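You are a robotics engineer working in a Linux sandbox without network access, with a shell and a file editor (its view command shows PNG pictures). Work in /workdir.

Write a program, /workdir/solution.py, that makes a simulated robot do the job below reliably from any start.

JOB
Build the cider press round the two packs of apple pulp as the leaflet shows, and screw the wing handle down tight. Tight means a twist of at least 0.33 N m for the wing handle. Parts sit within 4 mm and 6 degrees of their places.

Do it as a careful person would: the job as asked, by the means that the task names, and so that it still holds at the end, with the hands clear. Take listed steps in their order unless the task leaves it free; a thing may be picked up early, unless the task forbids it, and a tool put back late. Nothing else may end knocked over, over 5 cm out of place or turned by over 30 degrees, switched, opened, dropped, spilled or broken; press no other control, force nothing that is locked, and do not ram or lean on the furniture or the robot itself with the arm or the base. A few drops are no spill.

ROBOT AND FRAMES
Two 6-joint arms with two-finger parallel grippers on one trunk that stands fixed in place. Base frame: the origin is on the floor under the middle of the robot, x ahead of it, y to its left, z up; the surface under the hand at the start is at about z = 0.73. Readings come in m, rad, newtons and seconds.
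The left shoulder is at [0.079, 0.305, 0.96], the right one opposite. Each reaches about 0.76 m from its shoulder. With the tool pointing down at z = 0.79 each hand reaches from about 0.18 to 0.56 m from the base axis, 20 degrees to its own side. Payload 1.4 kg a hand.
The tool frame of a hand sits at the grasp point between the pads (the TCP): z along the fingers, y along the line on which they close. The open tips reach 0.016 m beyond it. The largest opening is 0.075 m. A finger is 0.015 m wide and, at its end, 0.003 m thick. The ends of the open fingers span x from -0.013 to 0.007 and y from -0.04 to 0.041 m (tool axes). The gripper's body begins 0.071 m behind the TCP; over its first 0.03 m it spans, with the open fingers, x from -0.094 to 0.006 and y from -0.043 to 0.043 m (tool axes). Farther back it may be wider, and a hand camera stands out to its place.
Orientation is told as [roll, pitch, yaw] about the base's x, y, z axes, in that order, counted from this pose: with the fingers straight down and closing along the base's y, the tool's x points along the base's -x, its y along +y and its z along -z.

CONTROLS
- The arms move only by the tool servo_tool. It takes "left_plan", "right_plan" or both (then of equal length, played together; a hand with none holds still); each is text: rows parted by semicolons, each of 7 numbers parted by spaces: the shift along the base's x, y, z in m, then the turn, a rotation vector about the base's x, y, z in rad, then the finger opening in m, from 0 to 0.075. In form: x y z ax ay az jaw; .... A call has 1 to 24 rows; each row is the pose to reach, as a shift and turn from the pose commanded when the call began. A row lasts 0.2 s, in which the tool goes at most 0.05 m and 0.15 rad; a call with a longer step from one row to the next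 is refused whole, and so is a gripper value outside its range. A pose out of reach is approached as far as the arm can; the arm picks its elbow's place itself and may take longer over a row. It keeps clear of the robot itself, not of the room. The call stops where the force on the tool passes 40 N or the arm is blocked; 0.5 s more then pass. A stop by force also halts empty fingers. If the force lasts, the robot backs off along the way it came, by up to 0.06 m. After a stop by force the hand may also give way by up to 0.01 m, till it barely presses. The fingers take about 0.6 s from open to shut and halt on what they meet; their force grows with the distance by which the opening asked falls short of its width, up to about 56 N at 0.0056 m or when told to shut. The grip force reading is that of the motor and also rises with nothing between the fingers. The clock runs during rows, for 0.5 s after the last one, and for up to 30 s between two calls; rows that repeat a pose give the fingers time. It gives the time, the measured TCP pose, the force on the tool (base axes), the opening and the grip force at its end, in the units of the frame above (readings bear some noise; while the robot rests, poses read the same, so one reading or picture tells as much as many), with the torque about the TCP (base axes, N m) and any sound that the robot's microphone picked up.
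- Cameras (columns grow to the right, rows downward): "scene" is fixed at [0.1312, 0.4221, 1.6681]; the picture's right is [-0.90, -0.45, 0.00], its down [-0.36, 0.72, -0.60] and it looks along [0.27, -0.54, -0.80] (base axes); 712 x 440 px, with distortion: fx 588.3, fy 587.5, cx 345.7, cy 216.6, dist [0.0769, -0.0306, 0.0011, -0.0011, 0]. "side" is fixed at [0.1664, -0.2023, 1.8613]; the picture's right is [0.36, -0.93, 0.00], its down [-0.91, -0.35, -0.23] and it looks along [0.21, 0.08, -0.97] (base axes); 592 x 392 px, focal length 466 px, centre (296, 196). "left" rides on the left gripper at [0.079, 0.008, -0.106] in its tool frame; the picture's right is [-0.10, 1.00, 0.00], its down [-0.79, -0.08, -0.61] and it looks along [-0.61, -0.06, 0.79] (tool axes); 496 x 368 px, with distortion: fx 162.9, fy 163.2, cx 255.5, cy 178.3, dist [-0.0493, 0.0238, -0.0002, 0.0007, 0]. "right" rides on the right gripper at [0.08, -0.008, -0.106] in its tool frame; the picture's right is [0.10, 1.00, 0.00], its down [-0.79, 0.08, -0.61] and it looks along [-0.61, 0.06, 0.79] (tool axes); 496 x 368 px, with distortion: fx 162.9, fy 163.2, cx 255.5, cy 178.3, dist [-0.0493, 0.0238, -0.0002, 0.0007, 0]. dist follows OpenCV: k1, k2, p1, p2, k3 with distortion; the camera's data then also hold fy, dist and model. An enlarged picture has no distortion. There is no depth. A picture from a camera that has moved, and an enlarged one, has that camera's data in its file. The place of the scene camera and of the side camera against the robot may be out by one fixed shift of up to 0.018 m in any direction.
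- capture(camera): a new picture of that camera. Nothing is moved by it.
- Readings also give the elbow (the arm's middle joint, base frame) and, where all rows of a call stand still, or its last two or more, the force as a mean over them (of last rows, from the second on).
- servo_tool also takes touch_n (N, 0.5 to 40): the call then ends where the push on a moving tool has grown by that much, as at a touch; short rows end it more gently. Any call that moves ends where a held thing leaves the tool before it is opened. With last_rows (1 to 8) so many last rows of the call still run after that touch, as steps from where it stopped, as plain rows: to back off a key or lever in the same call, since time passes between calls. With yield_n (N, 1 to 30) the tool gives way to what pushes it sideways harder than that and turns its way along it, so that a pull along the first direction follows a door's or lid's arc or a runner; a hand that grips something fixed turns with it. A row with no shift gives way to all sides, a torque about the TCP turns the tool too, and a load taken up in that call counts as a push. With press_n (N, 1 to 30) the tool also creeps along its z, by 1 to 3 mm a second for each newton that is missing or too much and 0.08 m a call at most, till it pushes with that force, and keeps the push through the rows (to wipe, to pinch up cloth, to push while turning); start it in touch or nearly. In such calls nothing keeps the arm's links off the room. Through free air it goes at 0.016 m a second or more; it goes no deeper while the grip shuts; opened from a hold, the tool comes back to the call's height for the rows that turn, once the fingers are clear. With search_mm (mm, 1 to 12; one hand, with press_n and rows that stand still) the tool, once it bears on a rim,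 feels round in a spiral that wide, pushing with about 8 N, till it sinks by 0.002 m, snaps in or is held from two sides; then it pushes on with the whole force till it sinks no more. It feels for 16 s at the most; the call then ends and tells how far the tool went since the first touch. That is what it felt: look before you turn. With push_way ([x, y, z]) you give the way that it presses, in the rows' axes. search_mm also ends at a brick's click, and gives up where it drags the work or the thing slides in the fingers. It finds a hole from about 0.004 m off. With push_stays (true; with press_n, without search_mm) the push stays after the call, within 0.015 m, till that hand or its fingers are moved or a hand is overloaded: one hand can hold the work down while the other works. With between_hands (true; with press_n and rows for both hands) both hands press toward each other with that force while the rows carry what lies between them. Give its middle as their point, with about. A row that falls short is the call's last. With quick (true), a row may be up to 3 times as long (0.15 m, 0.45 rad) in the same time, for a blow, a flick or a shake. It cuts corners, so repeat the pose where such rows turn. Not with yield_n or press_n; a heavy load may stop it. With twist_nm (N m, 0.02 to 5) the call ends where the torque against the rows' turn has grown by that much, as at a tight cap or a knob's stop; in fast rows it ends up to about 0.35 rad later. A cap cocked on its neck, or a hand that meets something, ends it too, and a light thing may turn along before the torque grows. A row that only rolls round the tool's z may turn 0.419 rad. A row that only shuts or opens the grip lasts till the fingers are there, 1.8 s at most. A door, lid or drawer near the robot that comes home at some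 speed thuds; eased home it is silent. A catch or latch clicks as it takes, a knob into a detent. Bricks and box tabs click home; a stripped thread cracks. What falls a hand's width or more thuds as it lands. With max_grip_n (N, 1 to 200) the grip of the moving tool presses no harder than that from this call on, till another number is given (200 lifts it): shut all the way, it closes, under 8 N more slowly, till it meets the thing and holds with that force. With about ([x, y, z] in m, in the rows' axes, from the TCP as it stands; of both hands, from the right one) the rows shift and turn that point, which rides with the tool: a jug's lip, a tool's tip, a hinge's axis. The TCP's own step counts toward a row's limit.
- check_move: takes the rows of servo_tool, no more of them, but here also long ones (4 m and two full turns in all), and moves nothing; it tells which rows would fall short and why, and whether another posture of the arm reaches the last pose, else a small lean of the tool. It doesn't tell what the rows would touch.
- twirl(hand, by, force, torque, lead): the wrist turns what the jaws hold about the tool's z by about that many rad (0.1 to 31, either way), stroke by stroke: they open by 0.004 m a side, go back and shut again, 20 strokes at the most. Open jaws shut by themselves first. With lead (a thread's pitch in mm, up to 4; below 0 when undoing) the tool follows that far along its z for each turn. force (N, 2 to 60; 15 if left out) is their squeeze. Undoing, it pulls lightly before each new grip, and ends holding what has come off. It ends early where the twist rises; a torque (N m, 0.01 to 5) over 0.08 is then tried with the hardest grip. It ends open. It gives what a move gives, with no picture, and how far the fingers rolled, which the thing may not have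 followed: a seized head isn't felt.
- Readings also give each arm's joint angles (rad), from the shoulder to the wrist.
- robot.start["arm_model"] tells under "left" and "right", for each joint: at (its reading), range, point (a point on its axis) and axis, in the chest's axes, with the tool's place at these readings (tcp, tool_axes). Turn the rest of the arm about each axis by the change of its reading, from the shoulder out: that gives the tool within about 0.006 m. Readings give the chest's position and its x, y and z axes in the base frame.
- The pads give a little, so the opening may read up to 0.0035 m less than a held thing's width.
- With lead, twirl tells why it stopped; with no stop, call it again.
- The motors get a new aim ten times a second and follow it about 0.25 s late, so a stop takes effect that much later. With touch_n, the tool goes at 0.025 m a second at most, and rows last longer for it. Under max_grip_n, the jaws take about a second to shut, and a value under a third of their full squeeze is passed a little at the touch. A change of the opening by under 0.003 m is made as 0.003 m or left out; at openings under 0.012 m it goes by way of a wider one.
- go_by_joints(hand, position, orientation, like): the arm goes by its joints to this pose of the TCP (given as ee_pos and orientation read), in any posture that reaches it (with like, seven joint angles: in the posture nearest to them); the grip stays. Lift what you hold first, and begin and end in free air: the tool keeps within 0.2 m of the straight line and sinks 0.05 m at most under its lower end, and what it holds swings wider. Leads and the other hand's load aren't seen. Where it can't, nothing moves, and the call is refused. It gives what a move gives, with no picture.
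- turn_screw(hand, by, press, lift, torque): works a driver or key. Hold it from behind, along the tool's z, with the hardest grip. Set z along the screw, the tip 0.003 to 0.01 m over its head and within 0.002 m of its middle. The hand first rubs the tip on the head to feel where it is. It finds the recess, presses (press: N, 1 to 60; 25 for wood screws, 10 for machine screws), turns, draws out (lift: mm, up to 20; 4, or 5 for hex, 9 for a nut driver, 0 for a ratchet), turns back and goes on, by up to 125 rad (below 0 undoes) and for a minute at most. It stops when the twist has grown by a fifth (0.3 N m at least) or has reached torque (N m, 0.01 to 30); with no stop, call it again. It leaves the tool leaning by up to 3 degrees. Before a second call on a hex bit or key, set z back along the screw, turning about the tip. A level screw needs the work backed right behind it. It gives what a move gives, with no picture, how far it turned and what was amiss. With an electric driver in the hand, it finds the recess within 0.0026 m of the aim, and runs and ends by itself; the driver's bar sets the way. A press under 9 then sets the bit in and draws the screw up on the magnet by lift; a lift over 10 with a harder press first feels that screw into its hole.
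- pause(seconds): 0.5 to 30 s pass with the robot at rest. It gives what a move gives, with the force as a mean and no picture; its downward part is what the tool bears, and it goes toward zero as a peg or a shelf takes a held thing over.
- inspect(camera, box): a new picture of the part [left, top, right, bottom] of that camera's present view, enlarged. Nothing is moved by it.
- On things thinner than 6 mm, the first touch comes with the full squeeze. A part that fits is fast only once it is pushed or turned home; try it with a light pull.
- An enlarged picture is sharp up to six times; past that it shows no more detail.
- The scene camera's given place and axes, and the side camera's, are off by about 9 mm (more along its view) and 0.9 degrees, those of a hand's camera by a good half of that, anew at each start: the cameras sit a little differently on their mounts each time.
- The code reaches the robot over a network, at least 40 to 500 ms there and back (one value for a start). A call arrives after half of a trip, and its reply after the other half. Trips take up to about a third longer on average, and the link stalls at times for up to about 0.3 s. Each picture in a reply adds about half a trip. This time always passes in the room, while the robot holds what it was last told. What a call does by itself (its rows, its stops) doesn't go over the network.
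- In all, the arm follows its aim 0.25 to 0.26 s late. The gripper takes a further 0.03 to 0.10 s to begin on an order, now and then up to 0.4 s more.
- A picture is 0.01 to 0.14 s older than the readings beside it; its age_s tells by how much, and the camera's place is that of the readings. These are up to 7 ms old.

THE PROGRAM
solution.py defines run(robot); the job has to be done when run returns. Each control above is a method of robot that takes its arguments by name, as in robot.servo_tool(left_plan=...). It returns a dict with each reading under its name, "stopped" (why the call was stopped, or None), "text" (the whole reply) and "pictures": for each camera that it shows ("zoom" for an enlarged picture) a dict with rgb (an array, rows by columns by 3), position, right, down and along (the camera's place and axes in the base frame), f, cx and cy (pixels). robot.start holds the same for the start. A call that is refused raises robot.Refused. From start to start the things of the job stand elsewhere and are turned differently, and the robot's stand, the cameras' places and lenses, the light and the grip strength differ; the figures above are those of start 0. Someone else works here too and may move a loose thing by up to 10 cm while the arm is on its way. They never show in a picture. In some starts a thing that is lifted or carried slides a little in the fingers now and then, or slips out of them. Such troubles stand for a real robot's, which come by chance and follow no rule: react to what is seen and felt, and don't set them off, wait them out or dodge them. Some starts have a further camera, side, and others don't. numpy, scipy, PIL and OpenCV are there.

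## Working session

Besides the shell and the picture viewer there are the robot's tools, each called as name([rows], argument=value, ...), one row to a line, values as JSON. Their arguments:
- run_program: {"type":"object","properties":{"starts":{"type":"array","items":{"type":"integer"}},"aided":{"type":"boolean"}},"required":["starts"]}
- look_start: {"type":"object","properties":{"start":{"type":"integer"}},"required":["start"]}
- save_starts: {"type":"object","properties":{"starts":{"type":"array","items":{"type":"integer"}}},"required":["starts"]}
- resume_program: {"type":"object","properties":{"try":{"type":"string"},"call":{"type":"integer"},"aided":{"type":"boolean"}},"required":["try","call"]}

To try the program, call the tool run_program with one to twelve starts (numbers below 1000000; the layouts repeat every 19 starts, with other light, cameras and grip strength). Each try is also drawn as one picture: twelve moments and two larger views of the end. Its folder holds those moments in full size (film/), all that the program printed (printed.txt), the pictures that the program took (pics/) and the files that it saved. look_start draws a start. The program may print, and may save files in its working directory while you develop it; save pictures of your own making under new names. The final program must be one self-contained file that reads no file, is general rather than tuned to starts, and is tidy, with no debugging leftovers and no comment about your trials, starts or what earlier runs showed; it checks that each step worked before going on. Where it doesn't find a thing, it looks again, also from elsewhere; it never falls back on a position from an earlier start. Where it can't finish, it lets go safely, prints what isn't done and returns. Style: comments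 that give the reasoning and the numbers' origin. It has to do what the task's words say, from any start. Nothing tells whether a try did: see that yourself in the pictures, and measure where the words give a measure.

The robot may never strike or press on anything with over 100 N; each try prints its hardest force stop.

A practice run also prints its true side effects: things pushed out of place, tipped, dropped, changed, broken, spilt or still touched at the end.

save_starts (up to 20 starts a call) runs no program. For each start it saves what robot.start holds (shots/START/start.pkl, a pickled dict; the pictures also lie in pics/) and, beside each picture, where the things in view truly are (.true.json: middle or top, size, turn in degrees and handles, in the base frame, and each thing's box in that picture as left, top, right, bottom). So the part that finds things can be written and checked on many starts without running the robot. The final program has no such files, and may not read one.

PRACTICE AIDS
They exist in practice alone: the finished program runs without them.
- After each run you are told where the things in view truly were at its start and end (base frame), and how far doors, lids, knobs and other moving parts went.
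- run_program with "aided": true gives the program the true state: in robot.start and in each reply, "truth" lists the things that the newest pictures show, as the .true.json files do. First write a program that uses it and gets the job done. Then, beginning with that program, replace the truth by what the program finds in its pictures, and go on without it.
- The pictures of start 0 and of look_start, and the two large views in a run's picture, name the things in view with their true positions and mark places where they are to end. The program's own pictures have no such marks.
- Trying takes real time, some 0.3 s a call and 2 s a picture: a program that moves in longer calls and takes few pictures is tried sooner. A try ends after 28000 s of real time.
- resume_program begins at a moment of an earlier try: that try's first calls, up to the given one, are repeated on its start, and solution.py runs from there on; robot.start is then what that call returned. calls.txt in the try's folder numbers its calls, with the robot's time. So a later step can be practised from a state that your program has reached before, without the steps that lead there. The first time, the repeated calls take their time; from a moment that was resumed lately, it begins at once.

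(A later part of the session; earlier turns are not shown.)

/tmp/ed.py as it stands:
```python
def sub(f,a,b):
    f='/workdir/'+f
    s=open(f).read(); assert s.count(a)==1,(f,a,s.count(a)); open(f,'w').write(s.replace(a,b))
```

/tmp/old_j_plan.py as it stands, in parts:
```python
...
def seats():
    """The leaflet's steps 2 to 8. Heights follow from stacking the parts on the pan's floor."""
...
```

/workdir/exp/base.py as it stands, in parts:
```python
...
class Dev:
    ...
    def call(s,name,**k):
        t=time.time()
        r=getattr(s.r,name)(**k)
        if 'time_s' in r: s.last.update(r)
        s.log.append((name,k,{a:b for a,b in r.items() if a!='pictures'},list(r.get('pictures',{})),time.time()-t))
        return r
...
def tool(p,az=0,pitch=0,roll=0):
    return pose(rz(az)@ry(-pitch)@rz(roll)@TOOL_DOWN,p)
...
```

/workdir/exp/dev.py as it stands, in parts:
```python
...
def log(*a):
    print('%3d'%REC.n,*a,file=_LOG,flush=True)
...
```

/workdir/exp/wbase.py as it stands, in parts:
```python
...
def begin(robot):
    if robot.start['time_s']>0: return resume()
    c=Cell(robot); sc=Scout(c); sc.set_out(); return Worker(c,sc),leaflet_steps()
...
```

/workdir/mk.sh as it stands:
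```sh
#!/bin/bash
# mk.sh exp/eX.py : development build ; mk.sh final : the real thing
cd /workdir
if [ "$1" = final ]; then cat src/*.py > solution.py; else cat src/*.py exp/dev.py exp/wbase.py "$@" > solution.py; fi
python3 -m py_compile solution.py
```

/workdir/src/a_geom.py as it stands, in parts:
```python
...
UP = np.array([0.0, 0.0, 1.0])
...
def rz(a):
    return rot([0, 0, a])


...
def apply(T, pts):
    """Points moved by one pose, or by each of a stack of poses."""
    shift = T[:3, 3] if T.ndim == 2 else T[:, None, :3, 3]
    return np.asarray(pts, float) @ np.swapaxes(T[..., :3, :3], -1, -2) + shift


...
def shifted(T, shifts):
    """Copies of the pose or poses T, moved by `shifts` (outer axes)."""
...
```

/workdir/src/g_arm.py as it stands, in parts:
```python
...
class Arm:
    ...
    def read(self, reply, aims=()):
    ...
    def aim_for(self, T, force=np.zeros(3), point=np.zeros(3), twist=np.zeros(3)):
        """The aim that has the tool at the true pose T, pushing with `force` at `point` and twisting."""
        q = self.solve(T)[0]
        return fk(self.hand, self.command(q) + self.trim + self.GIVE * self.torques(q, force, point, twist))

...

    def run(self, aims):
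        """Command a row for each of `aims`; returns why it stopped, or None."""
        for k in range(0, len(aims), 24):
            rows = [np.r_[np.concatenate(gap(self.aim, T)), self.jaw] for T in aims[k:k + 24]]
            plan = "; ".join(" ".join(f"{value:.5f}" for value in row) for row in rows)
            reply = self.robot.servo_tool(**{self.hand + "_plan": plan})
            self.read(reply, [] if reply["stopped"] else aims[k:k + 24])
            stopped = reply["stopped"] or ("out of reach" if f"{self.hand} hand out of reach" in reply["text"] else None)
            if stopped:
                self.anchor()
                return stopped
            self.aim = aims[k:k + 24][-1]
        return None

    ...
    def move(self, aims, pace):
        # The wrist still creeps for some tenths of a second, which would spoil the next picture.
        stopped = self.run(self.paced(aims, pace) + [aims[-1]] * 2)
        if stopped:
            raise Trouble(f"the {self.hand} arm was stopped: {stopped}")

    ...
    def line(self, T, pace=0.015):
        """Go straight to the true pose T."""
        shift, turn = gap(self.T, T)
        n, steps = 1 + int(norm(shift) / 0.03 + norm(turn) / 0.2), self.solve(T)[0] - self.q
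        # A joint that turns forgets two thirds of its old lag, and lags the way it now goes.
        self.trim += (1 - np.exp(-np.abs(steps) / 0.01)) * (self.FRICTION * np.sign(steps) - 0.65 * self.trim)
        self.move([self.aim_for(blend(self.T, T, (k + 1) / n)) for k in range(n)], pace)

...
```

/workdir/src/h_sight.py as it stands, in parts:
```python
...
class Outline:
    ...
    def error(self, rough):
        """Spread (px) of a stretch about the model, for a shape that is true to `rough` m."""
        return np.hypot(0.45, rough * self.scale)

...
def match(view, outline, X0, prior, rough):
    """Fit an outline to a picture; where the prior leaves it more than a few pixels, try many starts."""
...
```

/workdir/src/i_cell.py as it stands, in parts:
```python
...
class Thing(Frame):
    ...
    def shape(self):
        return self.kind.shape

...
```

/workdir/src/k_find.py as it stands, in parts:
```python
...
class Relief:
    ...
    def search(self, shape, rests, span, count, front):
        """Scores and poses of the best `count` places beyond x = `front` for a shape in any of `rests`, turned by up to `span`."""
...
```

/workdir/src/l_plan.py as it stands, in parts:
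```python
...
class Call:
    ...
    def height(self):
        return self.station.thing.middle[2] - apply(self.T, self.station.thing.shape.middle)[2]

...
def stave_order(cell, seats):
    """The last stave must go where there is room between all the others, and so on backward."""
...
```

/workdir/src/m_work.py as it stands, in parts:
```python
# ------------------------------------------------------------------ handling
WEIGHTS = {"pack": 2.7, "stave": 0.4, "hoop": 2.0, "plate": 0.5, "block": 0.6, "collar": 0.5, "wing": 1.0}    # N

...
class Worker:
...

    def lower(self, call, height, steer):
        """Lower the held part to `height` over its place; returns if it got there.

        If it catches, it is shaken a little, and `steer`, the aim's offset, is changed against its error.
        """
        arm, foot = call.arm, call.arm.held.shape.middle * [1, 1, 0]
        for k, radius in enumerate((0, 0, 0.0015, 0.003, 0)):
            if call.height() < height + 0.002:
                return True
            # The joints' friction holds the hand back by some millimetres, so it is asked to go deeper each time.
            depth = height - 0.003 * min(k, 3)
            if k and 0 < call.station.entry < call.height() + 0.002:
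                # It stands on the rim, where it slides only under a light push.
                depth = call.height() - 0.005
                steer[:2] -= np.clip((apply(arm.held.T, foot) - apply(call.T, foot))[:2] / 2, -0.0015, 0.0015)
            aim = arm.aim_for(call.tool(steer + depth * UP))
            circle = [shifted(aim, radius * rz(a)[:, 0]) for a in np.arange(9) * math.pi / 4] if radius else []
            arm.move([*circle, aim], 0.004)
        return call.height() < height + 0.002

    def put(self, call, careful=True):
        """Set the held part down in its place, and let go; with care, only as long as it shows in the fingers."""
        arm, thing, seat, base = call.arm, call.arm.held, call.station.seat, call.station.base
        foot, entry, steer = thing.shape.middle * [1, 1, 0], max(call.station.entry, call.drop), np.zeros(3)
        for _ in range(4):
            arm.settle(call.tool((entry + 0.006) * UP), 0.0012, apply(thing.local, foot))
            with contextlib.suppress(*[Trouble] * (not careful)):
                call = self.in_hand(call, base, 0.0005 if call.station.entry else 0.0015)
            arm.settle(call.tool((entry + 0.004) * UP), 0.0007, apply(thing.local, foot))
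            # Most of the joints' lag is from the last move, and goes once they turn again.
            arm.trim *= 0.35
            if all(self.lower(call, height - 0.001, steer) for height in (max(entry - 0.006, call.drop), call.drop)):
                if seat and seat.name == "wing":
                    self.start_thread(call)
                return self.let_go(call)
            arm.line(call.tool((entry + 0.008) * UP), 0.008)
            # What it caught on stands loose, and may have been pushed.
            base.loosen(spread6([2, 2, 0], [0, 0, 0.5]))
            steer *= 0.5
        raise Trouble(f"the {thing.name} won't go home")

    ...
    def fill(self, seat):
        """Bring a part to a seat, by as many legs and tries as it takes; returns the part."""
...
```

```bash
cd /workdir; python3 - <<'EOF'
import glob,re,collections,numpy as np
D=collections.defaultdict(list)
for f in sorted(glob.glob('runs/03[24]_*/log.txt')+glob.glob('runs/027_*/log.txt')):
    name=None
    for l in open(f):
        m=re.match(r'\s*\d+ PLAN (\w+)',l)
        if m: name=m.group(1)
        m=re.search(r'(taken gap|   off|lower from).* F \[(.*?)\] aim-read \[(.*?)\]',l)
        if m and m.group(1)!='lower from':
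            D[name].append([float(m.group(2).split()[2]),float(m.group(3).split()[2])])
for k,v in D.items():
    v=np.array(v); print(k,len(v),'Fz',np.median(v[:,0]).round(2),v[:,0].mean().round(2),v[:,0].std().round(2),'aim-read z',np.median(v[:,1]).round(1))
EOF
sed -n '/^8[456][0-9] /p' runs/034_start37/log.txt | cut -c1-170 | tail -22; grep -h "PLAN wing" runs/03[24]_*/log.txt | cut -c1-150
```

```text
pack 218 Fz -2.9 -2.83 0.77 aim-read z 10.2
stave 742 Fz -0.8 -0.69 0.85 aim-read z 4.0
hoop 83 Fz -1.6 -1.52 0.85 aim-read z 9.4
plate 171 Fz -1.0 -0.84 0.88 aim-read z 3.9
block 84 Fz -0.85 -0.75 0.83 aim-read z 5.6
collar 60 Fz -1.4 -1.2 0.85 aim-read z 6.4
wing 64 Fz -3.0 -2.77 0.84 aim-read z 13.2
842   see 842 left wing q0.57 n27 s0 [-0.3 -0.   0.5] [ 0.14 -0.06  0.  ] 
842 in hand [ 0.  -0.3  0.5] [-0.05 -0.02  0.16] 
842    off [-157.6  201.3 -185.4] [  -5.98  -27.77 -156.74] F [ 1.  -1.1 -3.5] aim-read [ 4.3 -7.2 12.6] gap 29.0 t 1287.3
845   see 845 scene pan q0.81 n4 s1 [ 0.2  0.2 -0. ] [-0.01  0.02 -0.  ] 
845   see 845 scene wing q0.66 n21 s1 [-0.3  0.6  0.1] [-0.84  0.2   0.03] 
846   see 846 right wing q0.53 n19 s1 [0.7 0.2 0. ] [ 0.25 -0.42 -0.23] 
846 in hand [ 0.6 -0.3 -0.1] [-0.01 -0.66  0.34] 
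846    off [ 2.2  8.8 13.3] [ 0.76 -0.78 -0.27] F [-1.1  0.4 -3.8] aim-read [ 8.5 -3.5 11.9] gap 29.0 t 1294.7
851   see 851 scene pan q0.80 n4 s0 [ 0.1 -0.   0. ] [-0.01  0.02 -0.  ] 
851   see 851 scene wing q0.64 n20 s0 [ 0.  -0.4 -0.2] [-0.21  0.16  0.1 ] 
852   see 852 right wing q0.52 n20 s1 [0.6 0.3 0. ] [ 0.14 -0.38 -0.2 ] 
852 in hand [ 0.5 -0.3  0. ] [-0.1  -0.78  0.5 ] 
852    off [ 0.7 -0.3  9.6] [-0.09 -0.2  -0.12] F [ 2.6 -1.7 -1.7] aim-read [ 6.  -2.2 18.2] gap 29.0 t 1300.5
856 TROUBLE something holds the left hand back held True gap 29.0 at [0.531 0.077 0.96 ] t 1306.2
863   see 863 left wing q0.58 n28 s0 [-0.1  0.2  0.1] [ 0.75  0.14 -0.13] 
864   see 864 side wing q0.52 n5 s0 [-0.5 -0.6 -0.1] [ 0.   -0.04 -0.03] 
864 in hand [-0.3 -0.1  0.2] [0.07 0.7  0.15] 
864    off [ 0.1 -0.   6.3] [ 0.91 -0.08  0.04] F [ 0.7 -0.7 -3.4] aim-read [  6.2 -10.7  13.6] gap 29.0 t 1322.0
868 lower from off [-1.2  0.5  4.7] [-0.02  0.37 -0.01] F [-0.1 -0.9 -1.2] aim-read [  6.8 -10.5  12.9] gap 29.0 t 1327.6
869 lower to 0 True off [-1.1  2.1 -0.4] [0.33 0.36 0.23] F [ 0.2 -0.1 -2.2] aim-read [ 4.3 -7.8  7.7] gap 29.0 t 1329.5
869 lower from off [-1.1  2.1 -0.4] [0.33 0.36 0.23] F [ 0.2 -0.1 -2.2] aim-read [ 4.3 -7.8  7.7] gap 29.0 t 1329.5
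869 lower to 0 True off [-1.1  2.1 -0.4] [0.33 0.36 0.23] F [ 0.2 -0.1 -2.2] aim-read [ 4.3 -7.8  7.7] gap 29.0 t 1329.5
684 PLAN wing 0 right w17 z21: [ 0.23 -0.13] e69 o12 d0 c0.2 > [0.41 0.12] e0 o22 d0 c0.0 SEAT 13s
670 PLAN wing 0 left w17 z21: [ 0.27 -0.32] e42 o22 d0 c0.6 > [ 0.49 -0.05] e0 o12 d0 c1.7 SEAT 34s
944 PLAN wing 0 left w30 z22: [ 0.33 -0.09] e67 o22 d0 c0.0 > [0.53 0.07] e52 o22 d0 c0.0 SEAT 14s
1039 PLAN wing 0 left w30 z16: [ 0.34 -0.16] e45 o22 d0 c0.2 > [0.53 0.03] e45 o22 d0 c0.0 SEAT 13s
723 PLAN wing 0 left w30 z16: [ 0.31 -0.04] e60 o22 d0 c0.2 > [0.48 0.14] e60 o22 d0 c0.0 SEAT 12s
782 PLAN wing 0 left w30 z22: [ 0.36 -0.23] e44 o22 d0 c0.0 > [0.48 0.01] e45 o22 d0 c0.0 SEAT 12s
598 PLAN wing 0 left w30 z16: [0.29 0.  ] e67 o22 d0 c0.2 > [0.48 0.18] e67 o22 d0 c0.1 SEAT 10s
827 PLAN wing 0 left w30 z22: [ 0.33 -0.09] e66 o22 d0 c0.0 > [0.53 0.07] e52 o22 d0 c0.0 SEAT 12s
876 PLAN wing 0 left w30 z22: [ 0.31 -0.06] e44 o22 d0 c0.0 > [0.53 0.07] e45 o22 d0 c0.0 SEAT 13s
753 PLAN wing 0 right w30 z22: [ 0.38 -0.47] e60 o22 d0 c0.0 > [ 0.53 -0.23] e60 o22 d0 c0.0 SEAT 9s
601 PLAN wing 0 left w30 z22: [ 0.31 -0.25] e51 o22 d0 c0.2 > [0.48 0.04] e52 o22 d0 c0.0 SEAT 12s
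```

```bash
cd /workdir; cat > /tmp/e4.py <<'EOF'
exec(open('/tmp/ed.py').read())
sub('src/m_work.py','''"hoop": 2.0, "plate": 0.5, "block": 0.6, "collar": 0.5, "wing": 1.0}''','''"hoop": 1.8, "plate": 0.5, "block": 0.6, "collar": 1.1, "wing": 2.4}''')
sub('src/g_arm.py','''        # A joint that turns forgets two thirds of its old lag, and lags the way it now goes.
        self.trim += (1 - np.exp(-np.abs(steps) / 0.01)) * (self.FRICTION * np.sign(steps) - 0.65 * self.trim)
''','''        # A joint that turns lags the way it now goes.
        self.trim += (1 - np.exp(-np.abs(steps) / 0.01)) * (self.FRICTION * np.sign(steps) - self.stale_trim())
''')
sub('src/g_arm.py','''    def run(self, aims):
''','''    def stale_trim(self):
        """The share of the trim that the last move's friction left, and that goes once the joints turn again."""
        return 0.65 * np.clip(self.trim, -2 * self.FRICTION, 2 * self.FRICTION)

    def run(self, aims):
''')
sub('src/m_work.py','''            # Most of the joints' lag is from the last move, and goes once they turn again.
            arm.trim *= 0.35
''','''            arm.trim -= arm.stale_trim()
''')
EOF
python3 /tmp/e4.py; awk '$1>=353 && $1<=529' runs/034_start38/log.txt | grep -v " see " | cut -c1-175
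```

```text
353 SEATED stave [-0.2 -0.3 -0.3] [-0.16  0.13  0.28] t 737.4
353 CHECKPOINT
353 PLAN stave -22 right w11 z106: [0.62 0.02] e22 o22 d0 c0.4 > [ 0.59 -0.25] e22 o22 d9 c0.9 SEAT 1s
362 TROUBLE something holds the right hand back held False gap 32.9 at [0.618 0.027 0.795] t 756.6
366 NOT SEATED, rests at [0.617 0.028 0.795] up [-0. -0.  1.]
366 PLAN stave -22 right w11 z106: [0.62 0.02] e22 o22 d0 c0.4 > [ 0.59 -0.25] e22 o22 d9 c0.9 SEAT 1s
377 taken gap 10.0 width 11.0 F [-0.2 -0.5 -0.5] aim-read [0.5 0.3 6.5] grip 55.9
378 in hand [-1.6  0.1 -0. ] [-1.06 -1.07 -0.18] 
378    off [  50.  -268.5   18.9] [-1.29 -0.1  14.25] F [-0.2 -0.5 -0.5] aim-read [0.5 0.3 6.5] gap 10.0 t 784.9
381 in hand [-1.6  0.2  1.3] [-0.61 -0.14 -0.04] 
381    off [-13.8  -2.5  30.9] [ 1.06  0.28 -0.22] F [ 5.4 -2.5  0.6] aim-read [-2.2  0.1  1.6] gap 10.0 t 791.7
388 TROUBLE the stave has shifted too far in the fingers held True gap 10.0 at [ 0.59  -0.243  0.842] t 799.7
395 in hand [ 0.8 -0.1 -0.9] [ 0.16 -0.09  0.16] 
395    off [-0.2  0.9 27.6] [ 0.12  0.09 -0.19] F [ 1.7  0.7 -1.1] aim-read [-0.3  1.2  5.3] gap 10.0 t 816.5
398 lower from off [ 0.4  0.2 26.1] [0.08 0.11 0.18] F [-0.9 -0.3  0.8] aim-read [-0.5  0.9 -0. ] gap 10.0 t 823.0
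399 lower to 15 True off [-0.3 -0.4 16.2] [0.08 0.02 0.09] F [0.4 0.8 0. ] aim-read [0.1 0.2 1. ] gap 10.0 t 825.2
399 lower from off [-0.3 -0.4 16.2] [0.08 0.02 0.09] F [0.4 0.8 0. ] aim-read [0.1 0.2 1. ] gap 10.0 t 825.2
401 lower to 0 True off [-0.4 -1.3  0.2] [-0.21  0.14  0.17] F [-1.  -0.2  1.2] aim-read [ 0.1 -0.1 -1.4] gap 10.0 t 829.2
407 NOT SEATED, rests at [0.453 0.062 0.796] up [ 0.01 -0.    1.  ]
407 PLAN stave -22 right w11 z106: [0.45 0.06] e44 o22 d0 c0.0 > [ 0.59 -0.25] e45 o22 d5 c0.4 SEAT 1s
414 taken gap 10.0 width 11.0 F [ 0.2 -0.1 -1.1] aim-read [-0.   1.5  7.4] grip 56.6
415 in hand [-0.  -0.1 -0.9] [-0.48  0.09 -0.19] 
415    off [ 216.8 -253.9   16.4] [ 0.1  -0.55 13.65] F [ 0.2 -0.1 -1.1] aim-read [-0.   1.5  7.4] gap 10.0 t 852.2
419 in hand [ 0.1 -0.  -0.6] [-0.48 -0.32 -0.31] 
419    off [-12.8  -2.3  31.7] [-0.77  0.2  -0.12] F [ 1.9 -0.4 -0.7] aim-read [-1.   0.7  0.8] gap 10.0 t 861.9
423 in hand [-0.2 -0.  -0.7] [-0.38  0.01 -0.71] 
423    off [-0.7  0.2 22.7] [0.36 0.56 0.57] F [ 1.7 -0.7 -0.4] aim-read [0.8 0.9 5.9] gap 10.0 t 866.5
427 lower from off [ 0.4 -1.2 20.4] [-0.22  0.01 -0.02] F [ 2.5 -0.4 -0.1] aim-read [ 0.8 -1.3  5.2] gap 10.0 t 874.4
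432 lower to 10 False off [-0.1 -1.2 12. ] [-0.47  0.42  0.08] F [ 1.  -1.8  3.3] aim-read [ 1.4 -0.3 -8.3] gap 10.0 t 885.3
438 in hand [-0.3  0.1 -0.6] [-0.37  0.08 -1.14] 
438    off [-0.5 -0.3 22.7] [0.13 0.35 0.4 ] F [ 1.4 -0.4  0.1] aim-read [0.5 1.6 6.4] gap 10.0 t 892.4
442 lower from off [ 0.2 -0.5 20.8] [ 0.06 -0.03  0.02] F [-2.  -0.1 -0.3] aim-read [ 0.8 -0.8  0.7] gap 10.0 t 900.2
447 lower to 10 False off [-0.4 -1.6 12.2] [-0.39  0.19  0.04] F [ 1.7 -1.7  3. ] aim-read [ 0.6 -0.8 -9.8] gap 10.0 t 910.9
451 in hand [ 0.1  0.1 -0.9] [-0.45  0.21 -1.29] 
451    off [-0.7  0.3 22.8] [-0.09 -0.07  0.14] F [ 1.3 -0.7 -0.9] aim-read [-0.2 -0.8  0.8] gap 10.0 t 914.9
455 lower from off [-0.7  0.5 22.5] [ 0.16  0.31 -0.21] F [-2.1  0.6 -1.4] aim-read [1.  0.5 1. ] gap 10.0 t 922.9
460 lower to 10 False off [-0.8 -1.  12. ] [-0.34  0.26  0.07] F [ 0.  -1.2  3.5] aim-read [ 0.7  0.  -8.9] gap 10.0 t 933.9
464 in hand [ 0.2  0.1 -0.9] [-0.44  0.49 -1.5 ] 
464    off [-0.6  1.3 22.6] [0.42 0.08 0.13] F [ 0.9 -0.2  0.7] aim-read [-0.   0.3 -1.1] gap 10.0 t 937.9
468 lower from off [-0.3 -0.2 20.6] [-0.   -0.01  0.06] F [1.1 0.  0.4] aim-read [ 0.1 -0.5  0.8] gap 10.0 t 946.0
473 lower to 10 False off [-1.3 -0.7 12.5] [-0.17  0.43 -0.09] F [ 1.3 -1.7  3.6] aim-read [  0.2   0.1 -10.1] gap 10.0 t 956.9
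474 TROUBLE the stave won't go home held True gap 10.0 at [ 0.59  -0.242  0.845] t 959.3
482 in hand [-0.2  0.  -0. ] [0.28 0.11 0.13] 
482    off [-0.7 -0.4 27.7] [ 0.14 -0.03 -0.12] F [ 0.5  0.2 -1.8] aim-read [-0.4  0.1  4.5] gap 10.0 t 974.8
486 lower from off [ 0.8  0.5 26.2] [ 0.13 -0.06 -0.01] F [-1.  -0.8 -0.9] aim-read [2.5 0.2 4.6] gap 10.0 t 982.8
488 lower to 15 True off [-1.3 -1.1 16.3] [-0.13  0.24 -0.12] F [-0.5 -0.1  0.8] aim-read [ 0.8 -0.4 -1.1] gap 10.0 t 986.8
488 lower from off [-1.3 -1.1 16.3] [-0.13  0.24 -0.12] F [-0.5 -0.1  0.8] aim-read [ 0.8 -0.4 -1.1] gap 10.0 t 986.8
490 lower to 0 True off [-1.1 -1.5  0.9] [-0.23  0.2  -0.05] F [-0.4  0.2 -0.3] aim-read [ 0.7 -0.2 -1. ] gap 10.0 t 990.7
495 NOT SEATED, rests at [0.451 0.029 0.796] up [-0.  0.  1.]
495 PLAN stave -22 right w11 z106: [0.45 0.02] e45 o22 d0 c0.0 > [ 0.59 -0.25] e45 o22 d5 c0.4 SEAT 1s
506 taken gap 10.0 width 11.0 F [-0.7  0.1 -1.4] aim-read [0.9 1.9 7. ] grip 55.9
507 in hand [-0.3 -0.  -0. ] [-0.06 -0.02  0.03] 
507    off [ 210.9 -219.2   16.7] [ 0.37 -0.47 12.35] F [-0.7  0.1 -1.4] aim-read [0.9 1.9 7. ] gap 10.0 t 1017.4
510 in hand [0.3 0.  0. ] [-0.28 -0.8  -0.09] 
510    off [-10.1  -5.   31.5] [-0.85  0.03  0.67] F [-0.9  0.6 -0.4] aim-read [ 0.3 -0.3  1.3] gap 10.0 t 1024.5
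515 in hand [-0.1  0.  -0. ] [-0.29 -0.47 -0.62] 
515    off [-0.6  0.1 23.5] [0.41 0.47 0.46] F [-0.3  0.5 -1.1] aim-read [1.6 1.1 4.4] gap 10.0 t 1031.3
519 lower from off [ 0.5 -0.1 20.8] [-0.25 -0.2   0.04] F [-0.3  0.9 -0.9] aim-read [-0.1 -0.8  1.1] gap 10.0 t 1039.1
521 lower to 10 True off [-0.5  0.2 11. ] [-0.24 -0.03 -0.14] F [ 0.7 -0.5  0.9] aim-read [ 0.1 -0.3 -2.4] gap 10.0 t 1042.8
521 lower from off [-0.5  0.2 11. ] [-0.24 -0.03 -0.14] F [ 0.7 -0.5  0.9] aim-read [ 0.1 -0.3 -2.4] gap 10.0 t 1042.8
524 lower to 4 True off [-0.2 -0.2 -0.5] [-0.18  0.06  0.07] F [ 0.  -0.3  0.9] aim-read [0.3 0.2 0.1] gap 10.0 t 1048.2
529 SEATED stave [-0.5 -0.4 -0.6] [-0.21  0.37  0.77] t 1054.3
529 CHECKPOINT
529 PLAN stave 67 right w42 z106: [0.62 0.12] e15 o22 d0 c0.0 > [0.45 0.03] e15 o22 d1 c1.3 REST 2s
```

```bash
cd /workdir; python3 - <<'EOF'
import glob,re,collections,numpy as np
C=collections.Counter()
for f in sorted(glob.glob('runs/034_*/log.txt')):
    for l in open(f):
        m=re.match(r'\s*\d+ PLAN (\w+).*(SEAT|REST)',l)
        if m: name=m.group(1)+m.group(2); pl=l
        m=re.match(r'\s*(\d+) lower from',l)
        if m: n0=int(m.group(1)); l0=l
        m=re.match(r'\s*(\d+) lower to',l)
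        if m:
            n=int(m.group(1))-n0; C[name,n]+=1
            if n>=3: print(f[5:16],name,n,re.search(r'> .*',pl).group(0)[:40],'|',l0[15:40],'|',l[9:150].strip())
print(sorted(C.items()))
EOF
```

```text
034_start23 packSEAT 3 > [0.56 0.06] e37 o22 d1 c0.2 SEAT 1s | off [-2.   0.1 19. ] [0.0 | to 10 True steer [-0.7  0.6] off [ 0.1 -0.7  7.8] [-0.19 -0.18  0.08] F [ 0.5 -1.4 -1.1] aim-read [ 5.1 -4.6 13.9] gap 37.8 t 241.3
034_start23 packSEAT 3 > [0.56 0.06] e37 o22 d1 c0.2 SEAT 1s | off [ 0.1 -0.7  7.8] [-0. | to 0 True steer [-0.7  0.6] off [ 0.9 -0.4 -0. ] [-0.22 -0.31  0.1 ] F [ 4.8 -0.8 -0.6] aim-read [ 4.9 -5.  11.8] gap 37.8 t 246.9
034_start33 packSEAT 3 > [ 0.52 -0.01] e22 o22 d1 c0.2 SEAT 2s | off [-0.2  0.6 21.3] [ 0. | to 10 True off [1.  0.9 8.5] [ 0.19 -0.21 -0.09] F [-0.2  0.7 -1.6] aim-read [ 3.5  5.1 13.8] gap 37.7 t 154.7
034_start33 staveSEAT 3 > [0.46 0.07] e22 o22 d1 c0.1 SEAT 3s | off [ 0.3 -0.6 21.1] [-0. | to 10 True off [ 2.4 -0.6 12. ] [ 0.01 -0.48 -0.42] F [-2.3  0.5  4.1] aim-read [ 0.3 -0.1 -5.3] gap 41.1 t 394.5
034_start33 staveSEAT 5 > [0.46 0.07] e22 o22 d1 c0.1 SEAT 3s | off [ 2.4 -0.6 12. ] [ 0. | to 0 False off [8.3 2.5 2.4] [ 0.68 -1.82  0.02] F [ 0.7 -0.5  0. ] aim-read [-2.7  3.4 -8.4] gap 41.0 t 403.1
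034_start33 staveSEAT 4 > [0.46 0.07] e22 o22 d1 c0.1 SEAT 3s | off [-0.9  0.3 21.6] [-0. | to 10 True off [1.6 1.5 4. ] [ 0.11 -0.35  0.12] F [ 0.4  0.5 -0.4] aim-read [0.2 0.4 0.4] gap 41.0 t 421.0
034_start33 staveSEAT 3 > [0.46 0.07] e22 o22 d1 c0.1 SEAT 3s | off [1.6 1.5 4. ] [ 0.11  | to 0 True off [ 2.3  0.8 -1.4] [ 0.27 -0.51  0.06] F [-0.9  0.9  0.9] aim-read [ 0.2 -0.2 -1.2] gap 41.0 t 425.4
034_start33 staveSEAT 3 > [ 0.43 -0.01] e45 o22 d5 c0.4 SEAT 2s | off [ 0.5 -0.7 20.7] [-0. | to 10 True off [ 0.  -0.1  6.6] [-0.1  -0.08 -0.01] F [0.1 0.2 0. ] aim-read [ 1.2 -1.4  0. ] gap 10.0 t 466.6
034_start33 staveSEAT 3 > [ 0.52 -0.04] e15 o22 d9 c0.5 SEAT 2s | off [-0.7  0.4 19.9] [ 0. | to 10 True off [-0.2 -3.5  9.1] [-0.82 -0.08  0.02] F [ 0.2  0.2 -0.4] aim-read [-0.8  0.3 -1.2] gap 9.9 t 565.0
034_start33 staveSEAT 3 > [0.43 0.03] e82 o22 d5 c0.4 SEAT 2s | off [ 0.1 -0.2 20.7] [-0. | to 10 True off [-0.1  0.2  6.5] [ 0.03  0.11 -0.21] F [-1.9  1.4 -0.3] aim-read [ 0.2 -0.7 -0.8] gap 10.0 t 617.5
034_start33 staveREST 3 > [0.45 0.22] e22 o22 d1 c1.3 REST 3s | off [-0.6 -0.  25. ] [ 0. | to 15 True off [ 5.  -0.3 14.6] [ 0.05 -0.96  0.05] F [-1.1 -0.1  0.8] aim-read [-2.   0.  -3.1] gap 41.1 t 665.9
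034_start33 staveREST 3 > [0.45 0.22] e22 o22 d1 c1.3 REST 3s | off [ 5.  -0.3 14.6] [ 0. | to 0 True off [ 5.4 -0.5 -0. ] [-0.04 -1.07  0.09] F [0.3 0.1 2.1] aim-read [-2.2  0.4 -3.9] gap 41.1 t 670.9
034_start33 staveSEAT 4 > [0.5  0.07] e37 o22 d5 c0.3 SEAT 1s | off [ 0.6  2.3 18.3] [ 0. | to 10 True off [ 0.8 -0.6  1.1] [-0.06 -0.13  0.2 ] F [ 1.4 -0.8 -0.4] aim-read [0.8 0.2 2.1] gap 10.0 t 722.2
034_start33 staveREST 3 > [0.45 0.25] e37 o22 d1 c1.3 REST 1s | off [ 0.9 -0.2 27.2] [ 0. | to 15 True off [ 4.4  0.5 12.5] [ 0.28 -0.59 -0.17] F [ 0.3 -0.2 -1.1] aim-read [-1.6 -0.2 -0.9] gap 41.1 t 764.5
034_start33 staveREST 3 > [0.45 0.25] e37 o22 d1 c1.3 REST 1s | off [ 4.4  0.5 12.5] [ 0. | to 0 True off [5.  0.1 0.1] [ 0.13 -0.93 -0.2 ] F [-1.3  0.5  2.4] aim-read [-1.6 -0.2 -3.7] gap 41.1 t 769.5
034_start33 staveREST 4 > [0.45 0.22] e22 o22 d1 c1.3 REST 2s | off [-0.2  0.3 25.9] [0.1 | to 15 True off [ 7.8 -2.1 14.1] [-0.17 -1.56 -0.09] F [ 0.6  0.5 -0.6] aim-read [-3.6  0.9 -5.1] gap 41.0 t 859.0
034_start33 staveREST 3 > [0.45 0.22] e22 o22 d1 c1.3 REST 2s | off [ 7.8 -2.1 14.1] [-0. | to 0 True off [ 7.5 -1.5  1.9] [-0.3  -1.5  -0.01] F [ 1.4  0.5 -0.2] aim-read [-3.4  1.  -5.3] gap 41.0 t 863.9
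034_start33 staveSEAT 3 > [0.54 0.05] e44 o22 d5 c0.3 SEAT 1s | off [-0.4  1.4 17.6] [0.0 | to 10 True off [ 0.1 -0.   6.2] [-0.1   0.18  0.15] F [-0.5 -0.5 -0.1] aim-read [ 0.9 -0.5 -1.2] gap 10.0 t 912.3
034_start33 hoopSEAT 4 > [ 0.49 -0.05] e52 o22 d5 c0.3 SEAT 0s | off [-0.2  0.4 19.4] [ 0. | to 8 True steer [-2.1 -1.9] off [-0.1 -0.7  3.9] [-0.44  0.71  0.09] F [ 0.6  0.8 -0.7] aim-read [4.  3.3 6.5] gap 5.4 t 963.4
034_start33 plateSEAT 4 > [0.51 0.02] e37 o15 d12 c1.4 SEAT 1s | off [ 0.2 -0.5 27.1] [ 0. | to 16 True steer [-3.1 -1.3] off [-1.3 -2.  18. ] [ 0.12 -0.06 -0.15] F [0.  0.4 0. ] aim-read [-0.   0.6  1.8] gap 59.2 t 1009.3
034_start35 packSEAT 3 > [0.52 0.2 ] e59 o22 d1 c0.3 SEAT 3s | off [-0.2  0.5 19.4] [-0. | to 10 True off [1.9 0.  7.1] [-0.03 -0.58  0.01] F [ 2.2 -0.5 -2.2] aim-read [ 2.2 -4.6 11.1] gap 37.7 t 174.1
034_start35 staveSEAT 3 > [0.5  0.12] e37 o22 d5 c0.4 SEAT 1s | off [ 0.5  0.5 21. ] [ 0. | to 10 True off [-0.1  0.2  6.3] [-0.05 -0.04 -0.28] F [-0.3 -0.6  0.9] aim-read [1.7 0.3 0.7] gap 10.0 t 443.2
034_start35 staveSEAT 4 > [0.43 0.16] e29 o22 d5 c0.3 SEAT 2s | off [-0.2 -0.  20.5] [-0. | to 10 True off [ 0.9 -0.3  1.8] [-0.15 -0.12  0.23] F [ 0.4  0.8 -0.4] aim-read [1.  0.4 1.8] gap 10.0 t 494.4
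034_start35 hoopSEAT 3 > [0.49 0.25] e52 o22 d5 c0.3 SEAT 0s | off [ 1.  -0.9  8.5] [-0. | to 4 True off [ 1.3 -0.5  0.7] [-0.27 -0.44 -0.15] F [-0.8 -0.9 -1.3] aim-read [ 5.6 -2.3  6.3] gap 5.4 t 677.0
034_start37 packSEAT 3 > [0.56 0.1 ] e22 o22 d1 c0.2 SEAT 1s | off [ 1.7  0.2 11. ] [-0. | to 0 True off [ 1.9  0.  -0.2] [-0.11 -0.31  0.03] F [ 1.2  0.2 -1.5] aim-read [ 1.7 -4.7 11.5] gap 37.4 t 164.3
034_start37 staveSEAT 4 > [0.58 0.04] e0 o22 d1 c0.6 SEAT 2s | off [-0.5  1.4 17.2] [ 0. | to 10 True off [-0.  -1.9  7.2] [-0.49  0.26  0.41] F [0.2 0.6 0.6] aim-read [ 0.8 -0.5 -2. ] gap 9.9 t 491.6
034_start37 staveSEAT 3 > [0.58 0.04] e0 o22 d1 c0.6 SEAT 2s | off [-0.  -1.9  7.2] [-0. | to 0 True off [-0.5 -1.4 -0.3] [-0.5   0.34  0.11] F [-0.8 -0.9  0.9] aim-read [ 1.6 -1.2 -1.5] gap 9.9 t 496.2
034_start37 staveSEAT 3 > [0.51 0.02] e45 o22 d5 c0.5 SEAT 2s | off [-1.1 -0.5 22.3] [-0. | to 10 True off [-0.2 -0.   4.7] [-0.13  0.08  0.08] F [-1.   0.2  0.4] aim-read [ 1.8 -0.5  1.9] gap 9.9 t 550.2
034_start37 staveSEAT 4 > [0.55 0.13] e45 o22 d5 c0.4 SEAT 1s | off [ 0.2  0.3 21. ] [0.0 | to 10 True off [-0.3  0.2  1.5] [0.09 0.21 0.01] F [ 1.2 -1.1 -0.9] aim-read [ 1.8 -0.3  3.2] gap 9.9 t 599.7
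034_start37 staveSEAT 4 > [0.46 0.1 ] e30 o6 d1 c2.3 SEAT 2s | off [ 0.4 -1.3 21.6] [-0. | to 10 True steer [-1.6  1.8] off [-0.2  0.   2.8] [-0.42 -0.27 -0.21] F [0.9 0.3 0.2] aim-read [ 0.8 -0.6  2.6] gap 40.9 t 788.9
034_start37 staveREST 4 > [0.48 0.44] e22 o22 d1 c1.3 REST 1s | off [-1.1 -0.2 25.8] [-0. | to 15 True steer [-1.9 -0.4] off [-0.1 -0.2  7.7] [-0.08 -0.22  0.08] F [ 0.2 -0.9 -0.7] aim-read [0.3 0.2 2. ] gap 40.9 t 837.3
034_start37 hoopREST 3 > [ 0.52 -0.18] e89 o22 d1 c1.4 REST 2s | off [ 0.1 -0.9  8.7] [-0. | to 0 True off [ 0.1 -2.8  0.8] [-0.64 -0.03 -0.01] F [ 0.1  0.  -0.3] aim-read [3.5 1.8 1.6] gap 5.5 t 931.6
034_start37 hoopSEAT 5 > [0.53 0.01] e45 o22 d5 c0.3 SEAT 0s | off [ 0.  -0.5 19.4] [-0. | to 8 False steer [-2.  -2.4] off [-0.5 -0.4 16.4] [-0.51  0.58 -0.07] F [ 1.5  1.4 -1.3] aim-read [ 3.7  3.2 11.5] gap 5.5 t 988.9
034_start37 hoopSEAT 3 > [0.53 0.01] e45 o22 d5 c0.3 SEAT 0s | off [-0.5  0.2 19.2] [-0. | to 8 True steer [-1.  -1.2] off [-0.3 -0.6  5.1] [-0.36  0.42 -0.06] F [ 0.7  0.4 -1. ] aim-read [5.1 3.9 9.9] gap 5.5 t 1001.4
034_start38 staveSEAT 3 > [ 0.47 -0.25] e37 o22 d5 c0.4 SEAT 3s | off [-0.7 -1.4 21. ] [-0. | to 10 True off [-0.8 -0.8  5.2] [-0.28  0.15  0.04] F [-1.1  0.3  0. ] aim-read [ 0.9 -0.2  0.8] gap 10.0 t 662.9
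034_start38 staveSEAT 4 > [ 0.55 -0.28] e22 o22 d9 c0.8 SEAT 1s | off [ 0.  -1.2 21.2] [-0. | to 10 True steer [-2.5 -0.7] off [-0.2 -0.8  3.5] [-0.75  0.12  0.09] F [-1.3  0.3  0.1] aim-read [ 0.2 -1.   1.1] gap 10.0 t 731.5
034_start38 staveSEAT 5 > [ 0.59 -0.25] e45 o22 d5 c0.4 SEAT 1s | off [ 0.4 -1.2 20.4] [-0. | to 10 False off [-0.1 -1.2 12. ] [-0.47  0.42  0.08] F [ 1.  -1.8  3.3] aim-read [ 1.4 -0.3 -8.3] gap 10.0 t 885.3
034_start38 staveSEAT 5 > [ 0.59 -0.25] e45 o22 d5 c0.4 SEAT 1s | off [ 0.2 -0.5 20.8] [ 0. | to 10 False off [-0.4 -1.6 12.2] [-0.39  0.19  0.04] F [ 1.7 -1.7  3. ] aim-read [ 0.6 -0.8 -9.8] gap 10.0 t 910.9
034_start38 staveSEAT 5 > [ 0.59 -0.25] e45 o22 d5 c0.4 SEAT 1s | off [-0.7  0.5 22.5] [ 0. | to 10 False off [-0.8 -1.  12. ] [-0.34  0.26  0.07] F [ 0.  -1.2  3.5] aim-read [ 0.7  0.  -8.9] gap 10.0 t 933.9
034_start38 staveSEAT 5 > [ 0.59 -0.25] e45 o22 d5 c0.4 SEAT 1s | off [-0.3 -0.2 20.6] [-0. | to 10 False off [-1.3 -0.7 12.5] [-0.17  0.43 -0.09] F [ 1.3 -1.7  3.6] aim-read [  0.2   0.1 -10.1] gap 10.0 t 956.9
034_start38 staveSEAT 3 > [ 0.59 -0.25] e45 o22 d5 c0.4 SEAT 1s | off [-0.5  0.2 11. ] [-0. | to 4 True off [-0.2 -0.2 -0.5] [-0.18  0.06  0.07] F [ 0.  -0.3  0.9] aim-read [0.3 0.2 0.1] gap 10.0 t 1048.2
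034_start38 hoopSEAT 3 > [ 0.52 -0.16] e67 o22 d5 c0.3 SEAT 0s | off [ 0.3 -1.5 19.8] [-0. | to 8 True steer [-1.4  0.5] off [ 0.2 -0.1  9.6] [-0.41 -0.25 -0.05] F [ 1.5  0.  -0.5] aim-read [ 2.7 -0.4  7.4] gap 5.4 t 1219.8
034_start41 staveSEAT 3 > [0.54 0.02] e22 o22 d5 c0.3 SEAT 1s | off [ 0.5 -0.8 12. ] [-0. | to 4 True off [ 1.4 -0.5  0.5] [-0.3  -0.34  0.1 ] F [ 1.  -0.6  0.6] aim-read [ 1.6  0.7 -0. ] gap 9.9 t 352.1
034_start41 staveSEAT 3 > [0.45 0.1 ] e37 o22 d1 c0.1 SEAT 3s | off [ 0.7  0.4 21.4] [ 0. | to 10 True off [ 0.4 -1.   3.3] [-0.35  0.1  -0.  ] F [-0.8 -0.4 -0.2] aim-read [ 1.4 -0.2  2.4] gap 40.9 t 402.8
034_start41 hoopSEAT 3 > [ 0.49 -0.02] e60 o22 d5 c0.4 SEAT 0s | off [-0.1 -0.6 20.8] [-0. | to 8 True steer [-1.1 -1.3] off [1.  0.3 9. ] [-0.15  0.05  0.08] F [-1.   0.2 -1.9] aim-read [5.1 4.  9.8] gap 5.5 t 650.7
034_start41 hoopSEAT 3 > [ 0.49 -0.02] e60 o22 d5 c0.4 SEAT 0s | off [1.  0.3 9. ] [-0.15  | to 4 True steer [-1.1 -1.3] off [-0.  -0.   2.4] [-0.32  0.4   0.13] F [-0.6 -1.  -1.2] aim-read [4.4 3.6 6.5] gap 5.5 t 655.4
[(('blockREST', 0), 1), (('blockREST', 1), 1), (('blockSEAT', 1), 5), (('blockSEAT', 2), 5), (('collarSEAT', 1), 9), (('collarSEAT', 2), 1), (('hoopREST', 0), 1), (('hoopREST', 3), 1), (('hoopSEAT', 0), 2), (('hoopSEAT', 2), 2), (('hoopSEAT', 3), 5), (('hoopSEAT', 4), 1), (('hoopSEAT', 5), 1), (('packREST', 0), 4), (('packREST', 1), 2), (('packREST', 2), 2), (('packSEAT', 2), 17), (('packSEAT', 3), 5), (('plateREST', 0), 4), (('plateREST', 1), 2), (('plateREST', 2), 2), (('plateSEAT', 1), 9), (('plateSEAT', 2), 10), (('plateSEAT', 4), 1), (('staveREST', 1), 3), (('staveREST', 2), 4), (('staveREST', 3), 5), (('staveREST', 4), 2), (('staveSEAT', 0), 10), (('staveSEAT', 1), 21), (('staveSEAT', 2), 34), (('staveSEAT', 3), 13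), (('staveSEAT', 4), 7), (('staveSEAT', 5), 5), (('wingSEAT', 0), 6), (('wingSEAT', 1), 6)]
```

```bash
cd /workdir; cat > /tmp/e5.py <<'EOF'
exec(open('/tmp/ed.py').read())
s=open('src/m_work.py').read()
a=s.index('    def lower(self'); b=s.index('    def put(self')
s=s[:a]+'''    def lower(self, call, height, steer):
        """Lower the held part to `height` over its place; returns if it got there.

        If it catches, it is pushed and shaken a little, and `steer`, the aim's offset, is changed against its error.
        """
        arm, foot, push = call.arm, call.arm.held.shape.middle * [1, 1, 0], 0.0
        for k, radius in enumerate((0, 0, 0.0015, 0.003, 0)):
            if call.height() < height + 0.002:
                break
            # The joints' friction holds the hand back by some millimetres, so it is then asked to go deeper.
            depth = height - 0.003 * k
            if k > 1 or (k and call.height() > height + 0.005):
                # A lower aim alone would bend the wrist and cock the part, so the push is put in as a force.
                depth, push = call.height() - 0.002, 1.5 * k
                if 0 < call.station.entry < call.height() + 0.002:
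                    # It stands on the rim, where it slides only under a light push.
                    push = 1.0
                    steer[:2] -= np.clip((apply(arm.held.T, foot) - apply(call.T, foot))[:2] / 2, -0.0015, 0.0015)
            aim = arm.aim_for(call.tool(steer + depth * UP), -push * UP, apply(arm.held.local, foot))
            circle = [shifted(aim, radius * rz(a)[:, 0]) for a in np.arange(9) * math.pi / 4] if radius else []
            arm.move([*circle, aim], 0.004)
        there = call.height() < height + 0.002
        if push:
            arm.move([arm.aim_for(call.tool(steer + call.height() * UP))], 0.008)
        return there

'''+s[b:]
open('src/m_work.py','w').write(s)
EOF
python3 /tmp/e5.py; cat > exp/w2.py <<'EOF'
def main(robot,s):
    """Only the next N seats."""
    w,steps=begin(robot)
    for _ in range(int(open('/workdir/count.txt').read())):
        if steps[0][0].name=='stave' and len(steps[0])==8: steps[0]=stave_order(w.cell,steps[0])
        w.fill(steps[0][0]); steps[0].pop(0)
        if not steps[0]: steps.pop(0)
        if not steps: break
    print('ok',REC.n)
EOF
ls runs/034_start33/*.pkl | tr '\n' ' '; W=130 ./lg 034_start33 "PLAN|SEATED" | head -30; ./mk.sh exp/w2.py; echo 1 > count.txt;  echo "034_start38 353" > resume.txt
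```

```text
runs/034_start33/ck170.pkl runs/034_start33/ck203.pkl runs/034_start33/ck253.pkl runs/034_start33/ck286.pkl runs/034_start33/ck354.pkl runs/034_start33/ck392.pkl runs/034_start33/ck457.pkl runs/034_start33/ck527.pkl runs/034_start33/ck56.pkl runs/034_start33/ck592.pkl runs/034_start33/ck625.pkl runs/034_start33/ck662.pkl runs/034_start33/ck720.pkl runs/034_start33/ck751.pkl runs/034_start33/ck782.pkl runs/034_start33/ck820.pkl runs/034_start33/ck872.pkl runs/034_start33/ck94.pkl  56 PLAN pack 0 right w37 z84: [0.34 0.2 ] e23 o22 d0 c0.1 > [ 0.52 -0.01] e22 o22 d1 c0.2 SEAT 2s
 94 SEATED pack [ 0.5  0.3 -1.2] [0.07 1.13 0.28] t 162.9
 94 PLAN pack 180 left w40 z84: [0.37 0.39] e30 o22 d0 c0.0 > [ 0.42 -0.13] e30 o22 d1 c1.3 REST 18s
128 NOT SEATED, rests at [ 0.422 -0.126  0.776] up [-0.    0.01  1.  ]
128 PLAN pack 180 right w37 z84: [ 0.4  -0.11] e37 o22 d0 c0.0 > [ 0.46 -0.02] e37 o12 d1 c0.5 SEAT 3s
170 SEATED pack [-0.7 -0.7  0.1] [ 0.89 -0.63 -0.16] t 296.3
170 PLAN stave -112 left w11 z105: [0.45 0.23] e52 o22 d0 c0.0 > [ 0.47 -0.04] e52 o22 d9 c0.5 SEAT 2s
203 SEATED stave [-0.1  0.1 -0.7] [ 0.06  0.21 -0.03] t 359.5
203 PLAN stave 112 left w42 z98: [0.45 0.32] e22 o22 d0 c0.0 > [0.46 0.07] e22 o22 d1 c0.1 SEAT 3s
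253 SEATED stave [ 0.3  0.4 -0.7] [ 0.08  0.06 -0.  ] t 430.2
253 PLAN stave -157 left w11 z106: [0.51 0.23] e44 o22 d0 c0.2 > [ 0.43 -0.01] e45 o22 d5 c0.4 SEAT 2s
286 SEATED stave [-0.2  0.2 -0.6] [-0.17  0.09  0.17] t 473.9
286 PLAN stave -67 left w42 z98: [0.61 0.23] e37 o22 d0 c0.0 > [0.45 0.25] e37 o22 d1 c1.3 REST 2s
315 NOT SEATED, rests at [0.452 0.256 0.796] up [-0. -0.  1.]
315 PLAN stave -67 right w11 z111: [0.45 0.26] e15 o22 d0 c0.4 > [ 0.52 -0.04] e15 o22 d9 c0.5 SEAT 2s
354 SEATED stave [-0.2 -0.4 -0.7] [-0.46  0.16  0.69] t 569.8
354 PLAN stave 157 left w11 z106: [0.51 0.32] e82 o22 d0 c0.2 > [0.43 0.03] e82 o22 d5 c0.4 SEAT 2s
392 SEATED stave [-0.1  0.3 -0.6] [ 0.31 -0.11  0.29] t 624.7
392 PLAN stave 67 left w42 z98: [0.56 0.23] e22 o22 d0 c0.0 > [0.45 0.22] e22 o22 d1 c1.3 REST 3s
425 NOT SEATED, rests at [0.451 0.219 0.795] up [ 0.01 -0.    1.  ]
425 PLAN stave 67 left w11 z106: [0.45 0.22] e37 o22 d0 c0.0 > [0.5  0.07] e37 o22 d5 c0.3 SEAT 1s
457 SEATED stave [ 0.3  0.1 -0.4] [ 0.04 -0.32 -0.31] t 727.0
457 PLAN stave -22 left w42 z98: [0.61 0.32] e37 o22 d0 c0.0 > [0.45 0.25] e37 o22 d1 c1.3 REST 1s
493 NOT SEATED, rests at [0.452 0.255 0.797] up [0.01 0.02 1.  ]
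493 PLAN stave -22 right w11 z111: [0.45 0.26] e14 o22 d0 c0.6 > [0.55 0.  ] e15 o22 d9 c0.5 SEAT 1s
527 SEATED stave [ 0.3 -0.3  0.1] [-0.15 -0.07  0.39] t 822.4
527 PLAN stave 22 left w42 z98: [0.56 0.32] e22 o22 d0 c0.0 > [0.45 0.22] e22 o22 d1 c1.3 REST 2s
558 NOT SEATED, rests at [0.452 0.219 0.796] up [0.01 0.   1.  ]
558 PLAN stave 22 left w11 z106: [0.45 0.22] e45 o22 d0 c0.0 > [0.54 0.05] e44 o22 d5 c0.3 SEAT 1s
592 SEATED stave [ 0.1  0.3 -0.1] [ 0.08 -0.08 -0.16] t 918.4
```

resume_program(try="034_start38", call=353)

```text
start 38: the program ran to its end; ended at 801 s after 36 calls; force stops 0; side effects: none; picture: runs/037_start38/film.png
truly, at the start (base frame, m): press pan middle [0.519, -0.228, 0.838], turned -84.0 degrees; oak stave middle [0.621, 0.115, 0.796], turned -93.0 degrees; oak stave middle [0.616, 0.026, 0.796], turned -93.0 degrees; oak stave middle [0.566, 0.118, 0.796], turned -93.0 degrees; oak stave middle [0.561, 0.028, 0.796], turned -93.0 degrees; oak stave middle [0.511, 0.121, 0.796], turned -93.0 degrees; oak stave middle [0.506, 0.031, 0.796], turned -93.0 degrees; oak stave middle [0.456, 0.124, 0.796], turned -93.0 degrees; oak stave middle [0.451, 0.034, 0.796], turned -93.0 degrees; pack of apple pulp middle [0.314, 0.134, 0.751], turned 141.0 degrees; half round plate middle [0.463, -0.452, 0.757], turned -90.0 degrees; pack of apple pulp middle [0.309, -0.078, 0.75], turned 132.0 degrees; half round plate middle [0.462, -0.564, 0.757], turned -90.0 degrees; basket hoop middle [0.576, -0.478, 0.759], turned -90.0 degrees; bridge block middle [0.593, -0.591, 0.751], turned -90.0 degrees; thrust collar middle [0.351, -0.62, 0.743], turned -43.0 degrees
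truly, at the end (base frame, m): press pan middle [0.519, -0.228, 0.838], turned -84.0 degrees; oak stave middle [0.621, 0.115, 0.796], turned -93.0 degrees; oak stave middle [0.59, -0.244, 0.817], turned -107.0 degrees; oak stave middle [0.56, -0.281, 0.817], turned -152.0 degrees; oak stave middle [0.477, -0.256, 0.817], turned 118.0 degrees; oak stave middle [0.472, -0.209, 0.817], turned -107.0 degrees; oak stave middle [0.502, -0.173, 0.817], turned -151.0 degrees; oak stave middle [0.514, -0.286, 0.817], turned -16.0 degrees; oak stave middle [0.585, -0.197, 0.817], turned 118.0 degrees; pack of apple pulp middle [0.559, -0.221, 0.807], turned -85.0 degrees; half round plate middle [0.463, -0.452, 0.757], turned -90.0 degrees; pack of apple pulp middle [0.505, -0.23, 0.807], turned 96.0 degrees; half round plate middle [0.462, -0.564, 0.757], turned -90.0 degrees; basket hoop middle [0.576, -0.478, 0.759], turned -90.0 degrees; bridge block middle [0.593, -0.591, 0.751], turned -90.0 degrees; thrust collar middle [0.351, -0.62, 0.743], turned -43.0 degrees
ok 389
```

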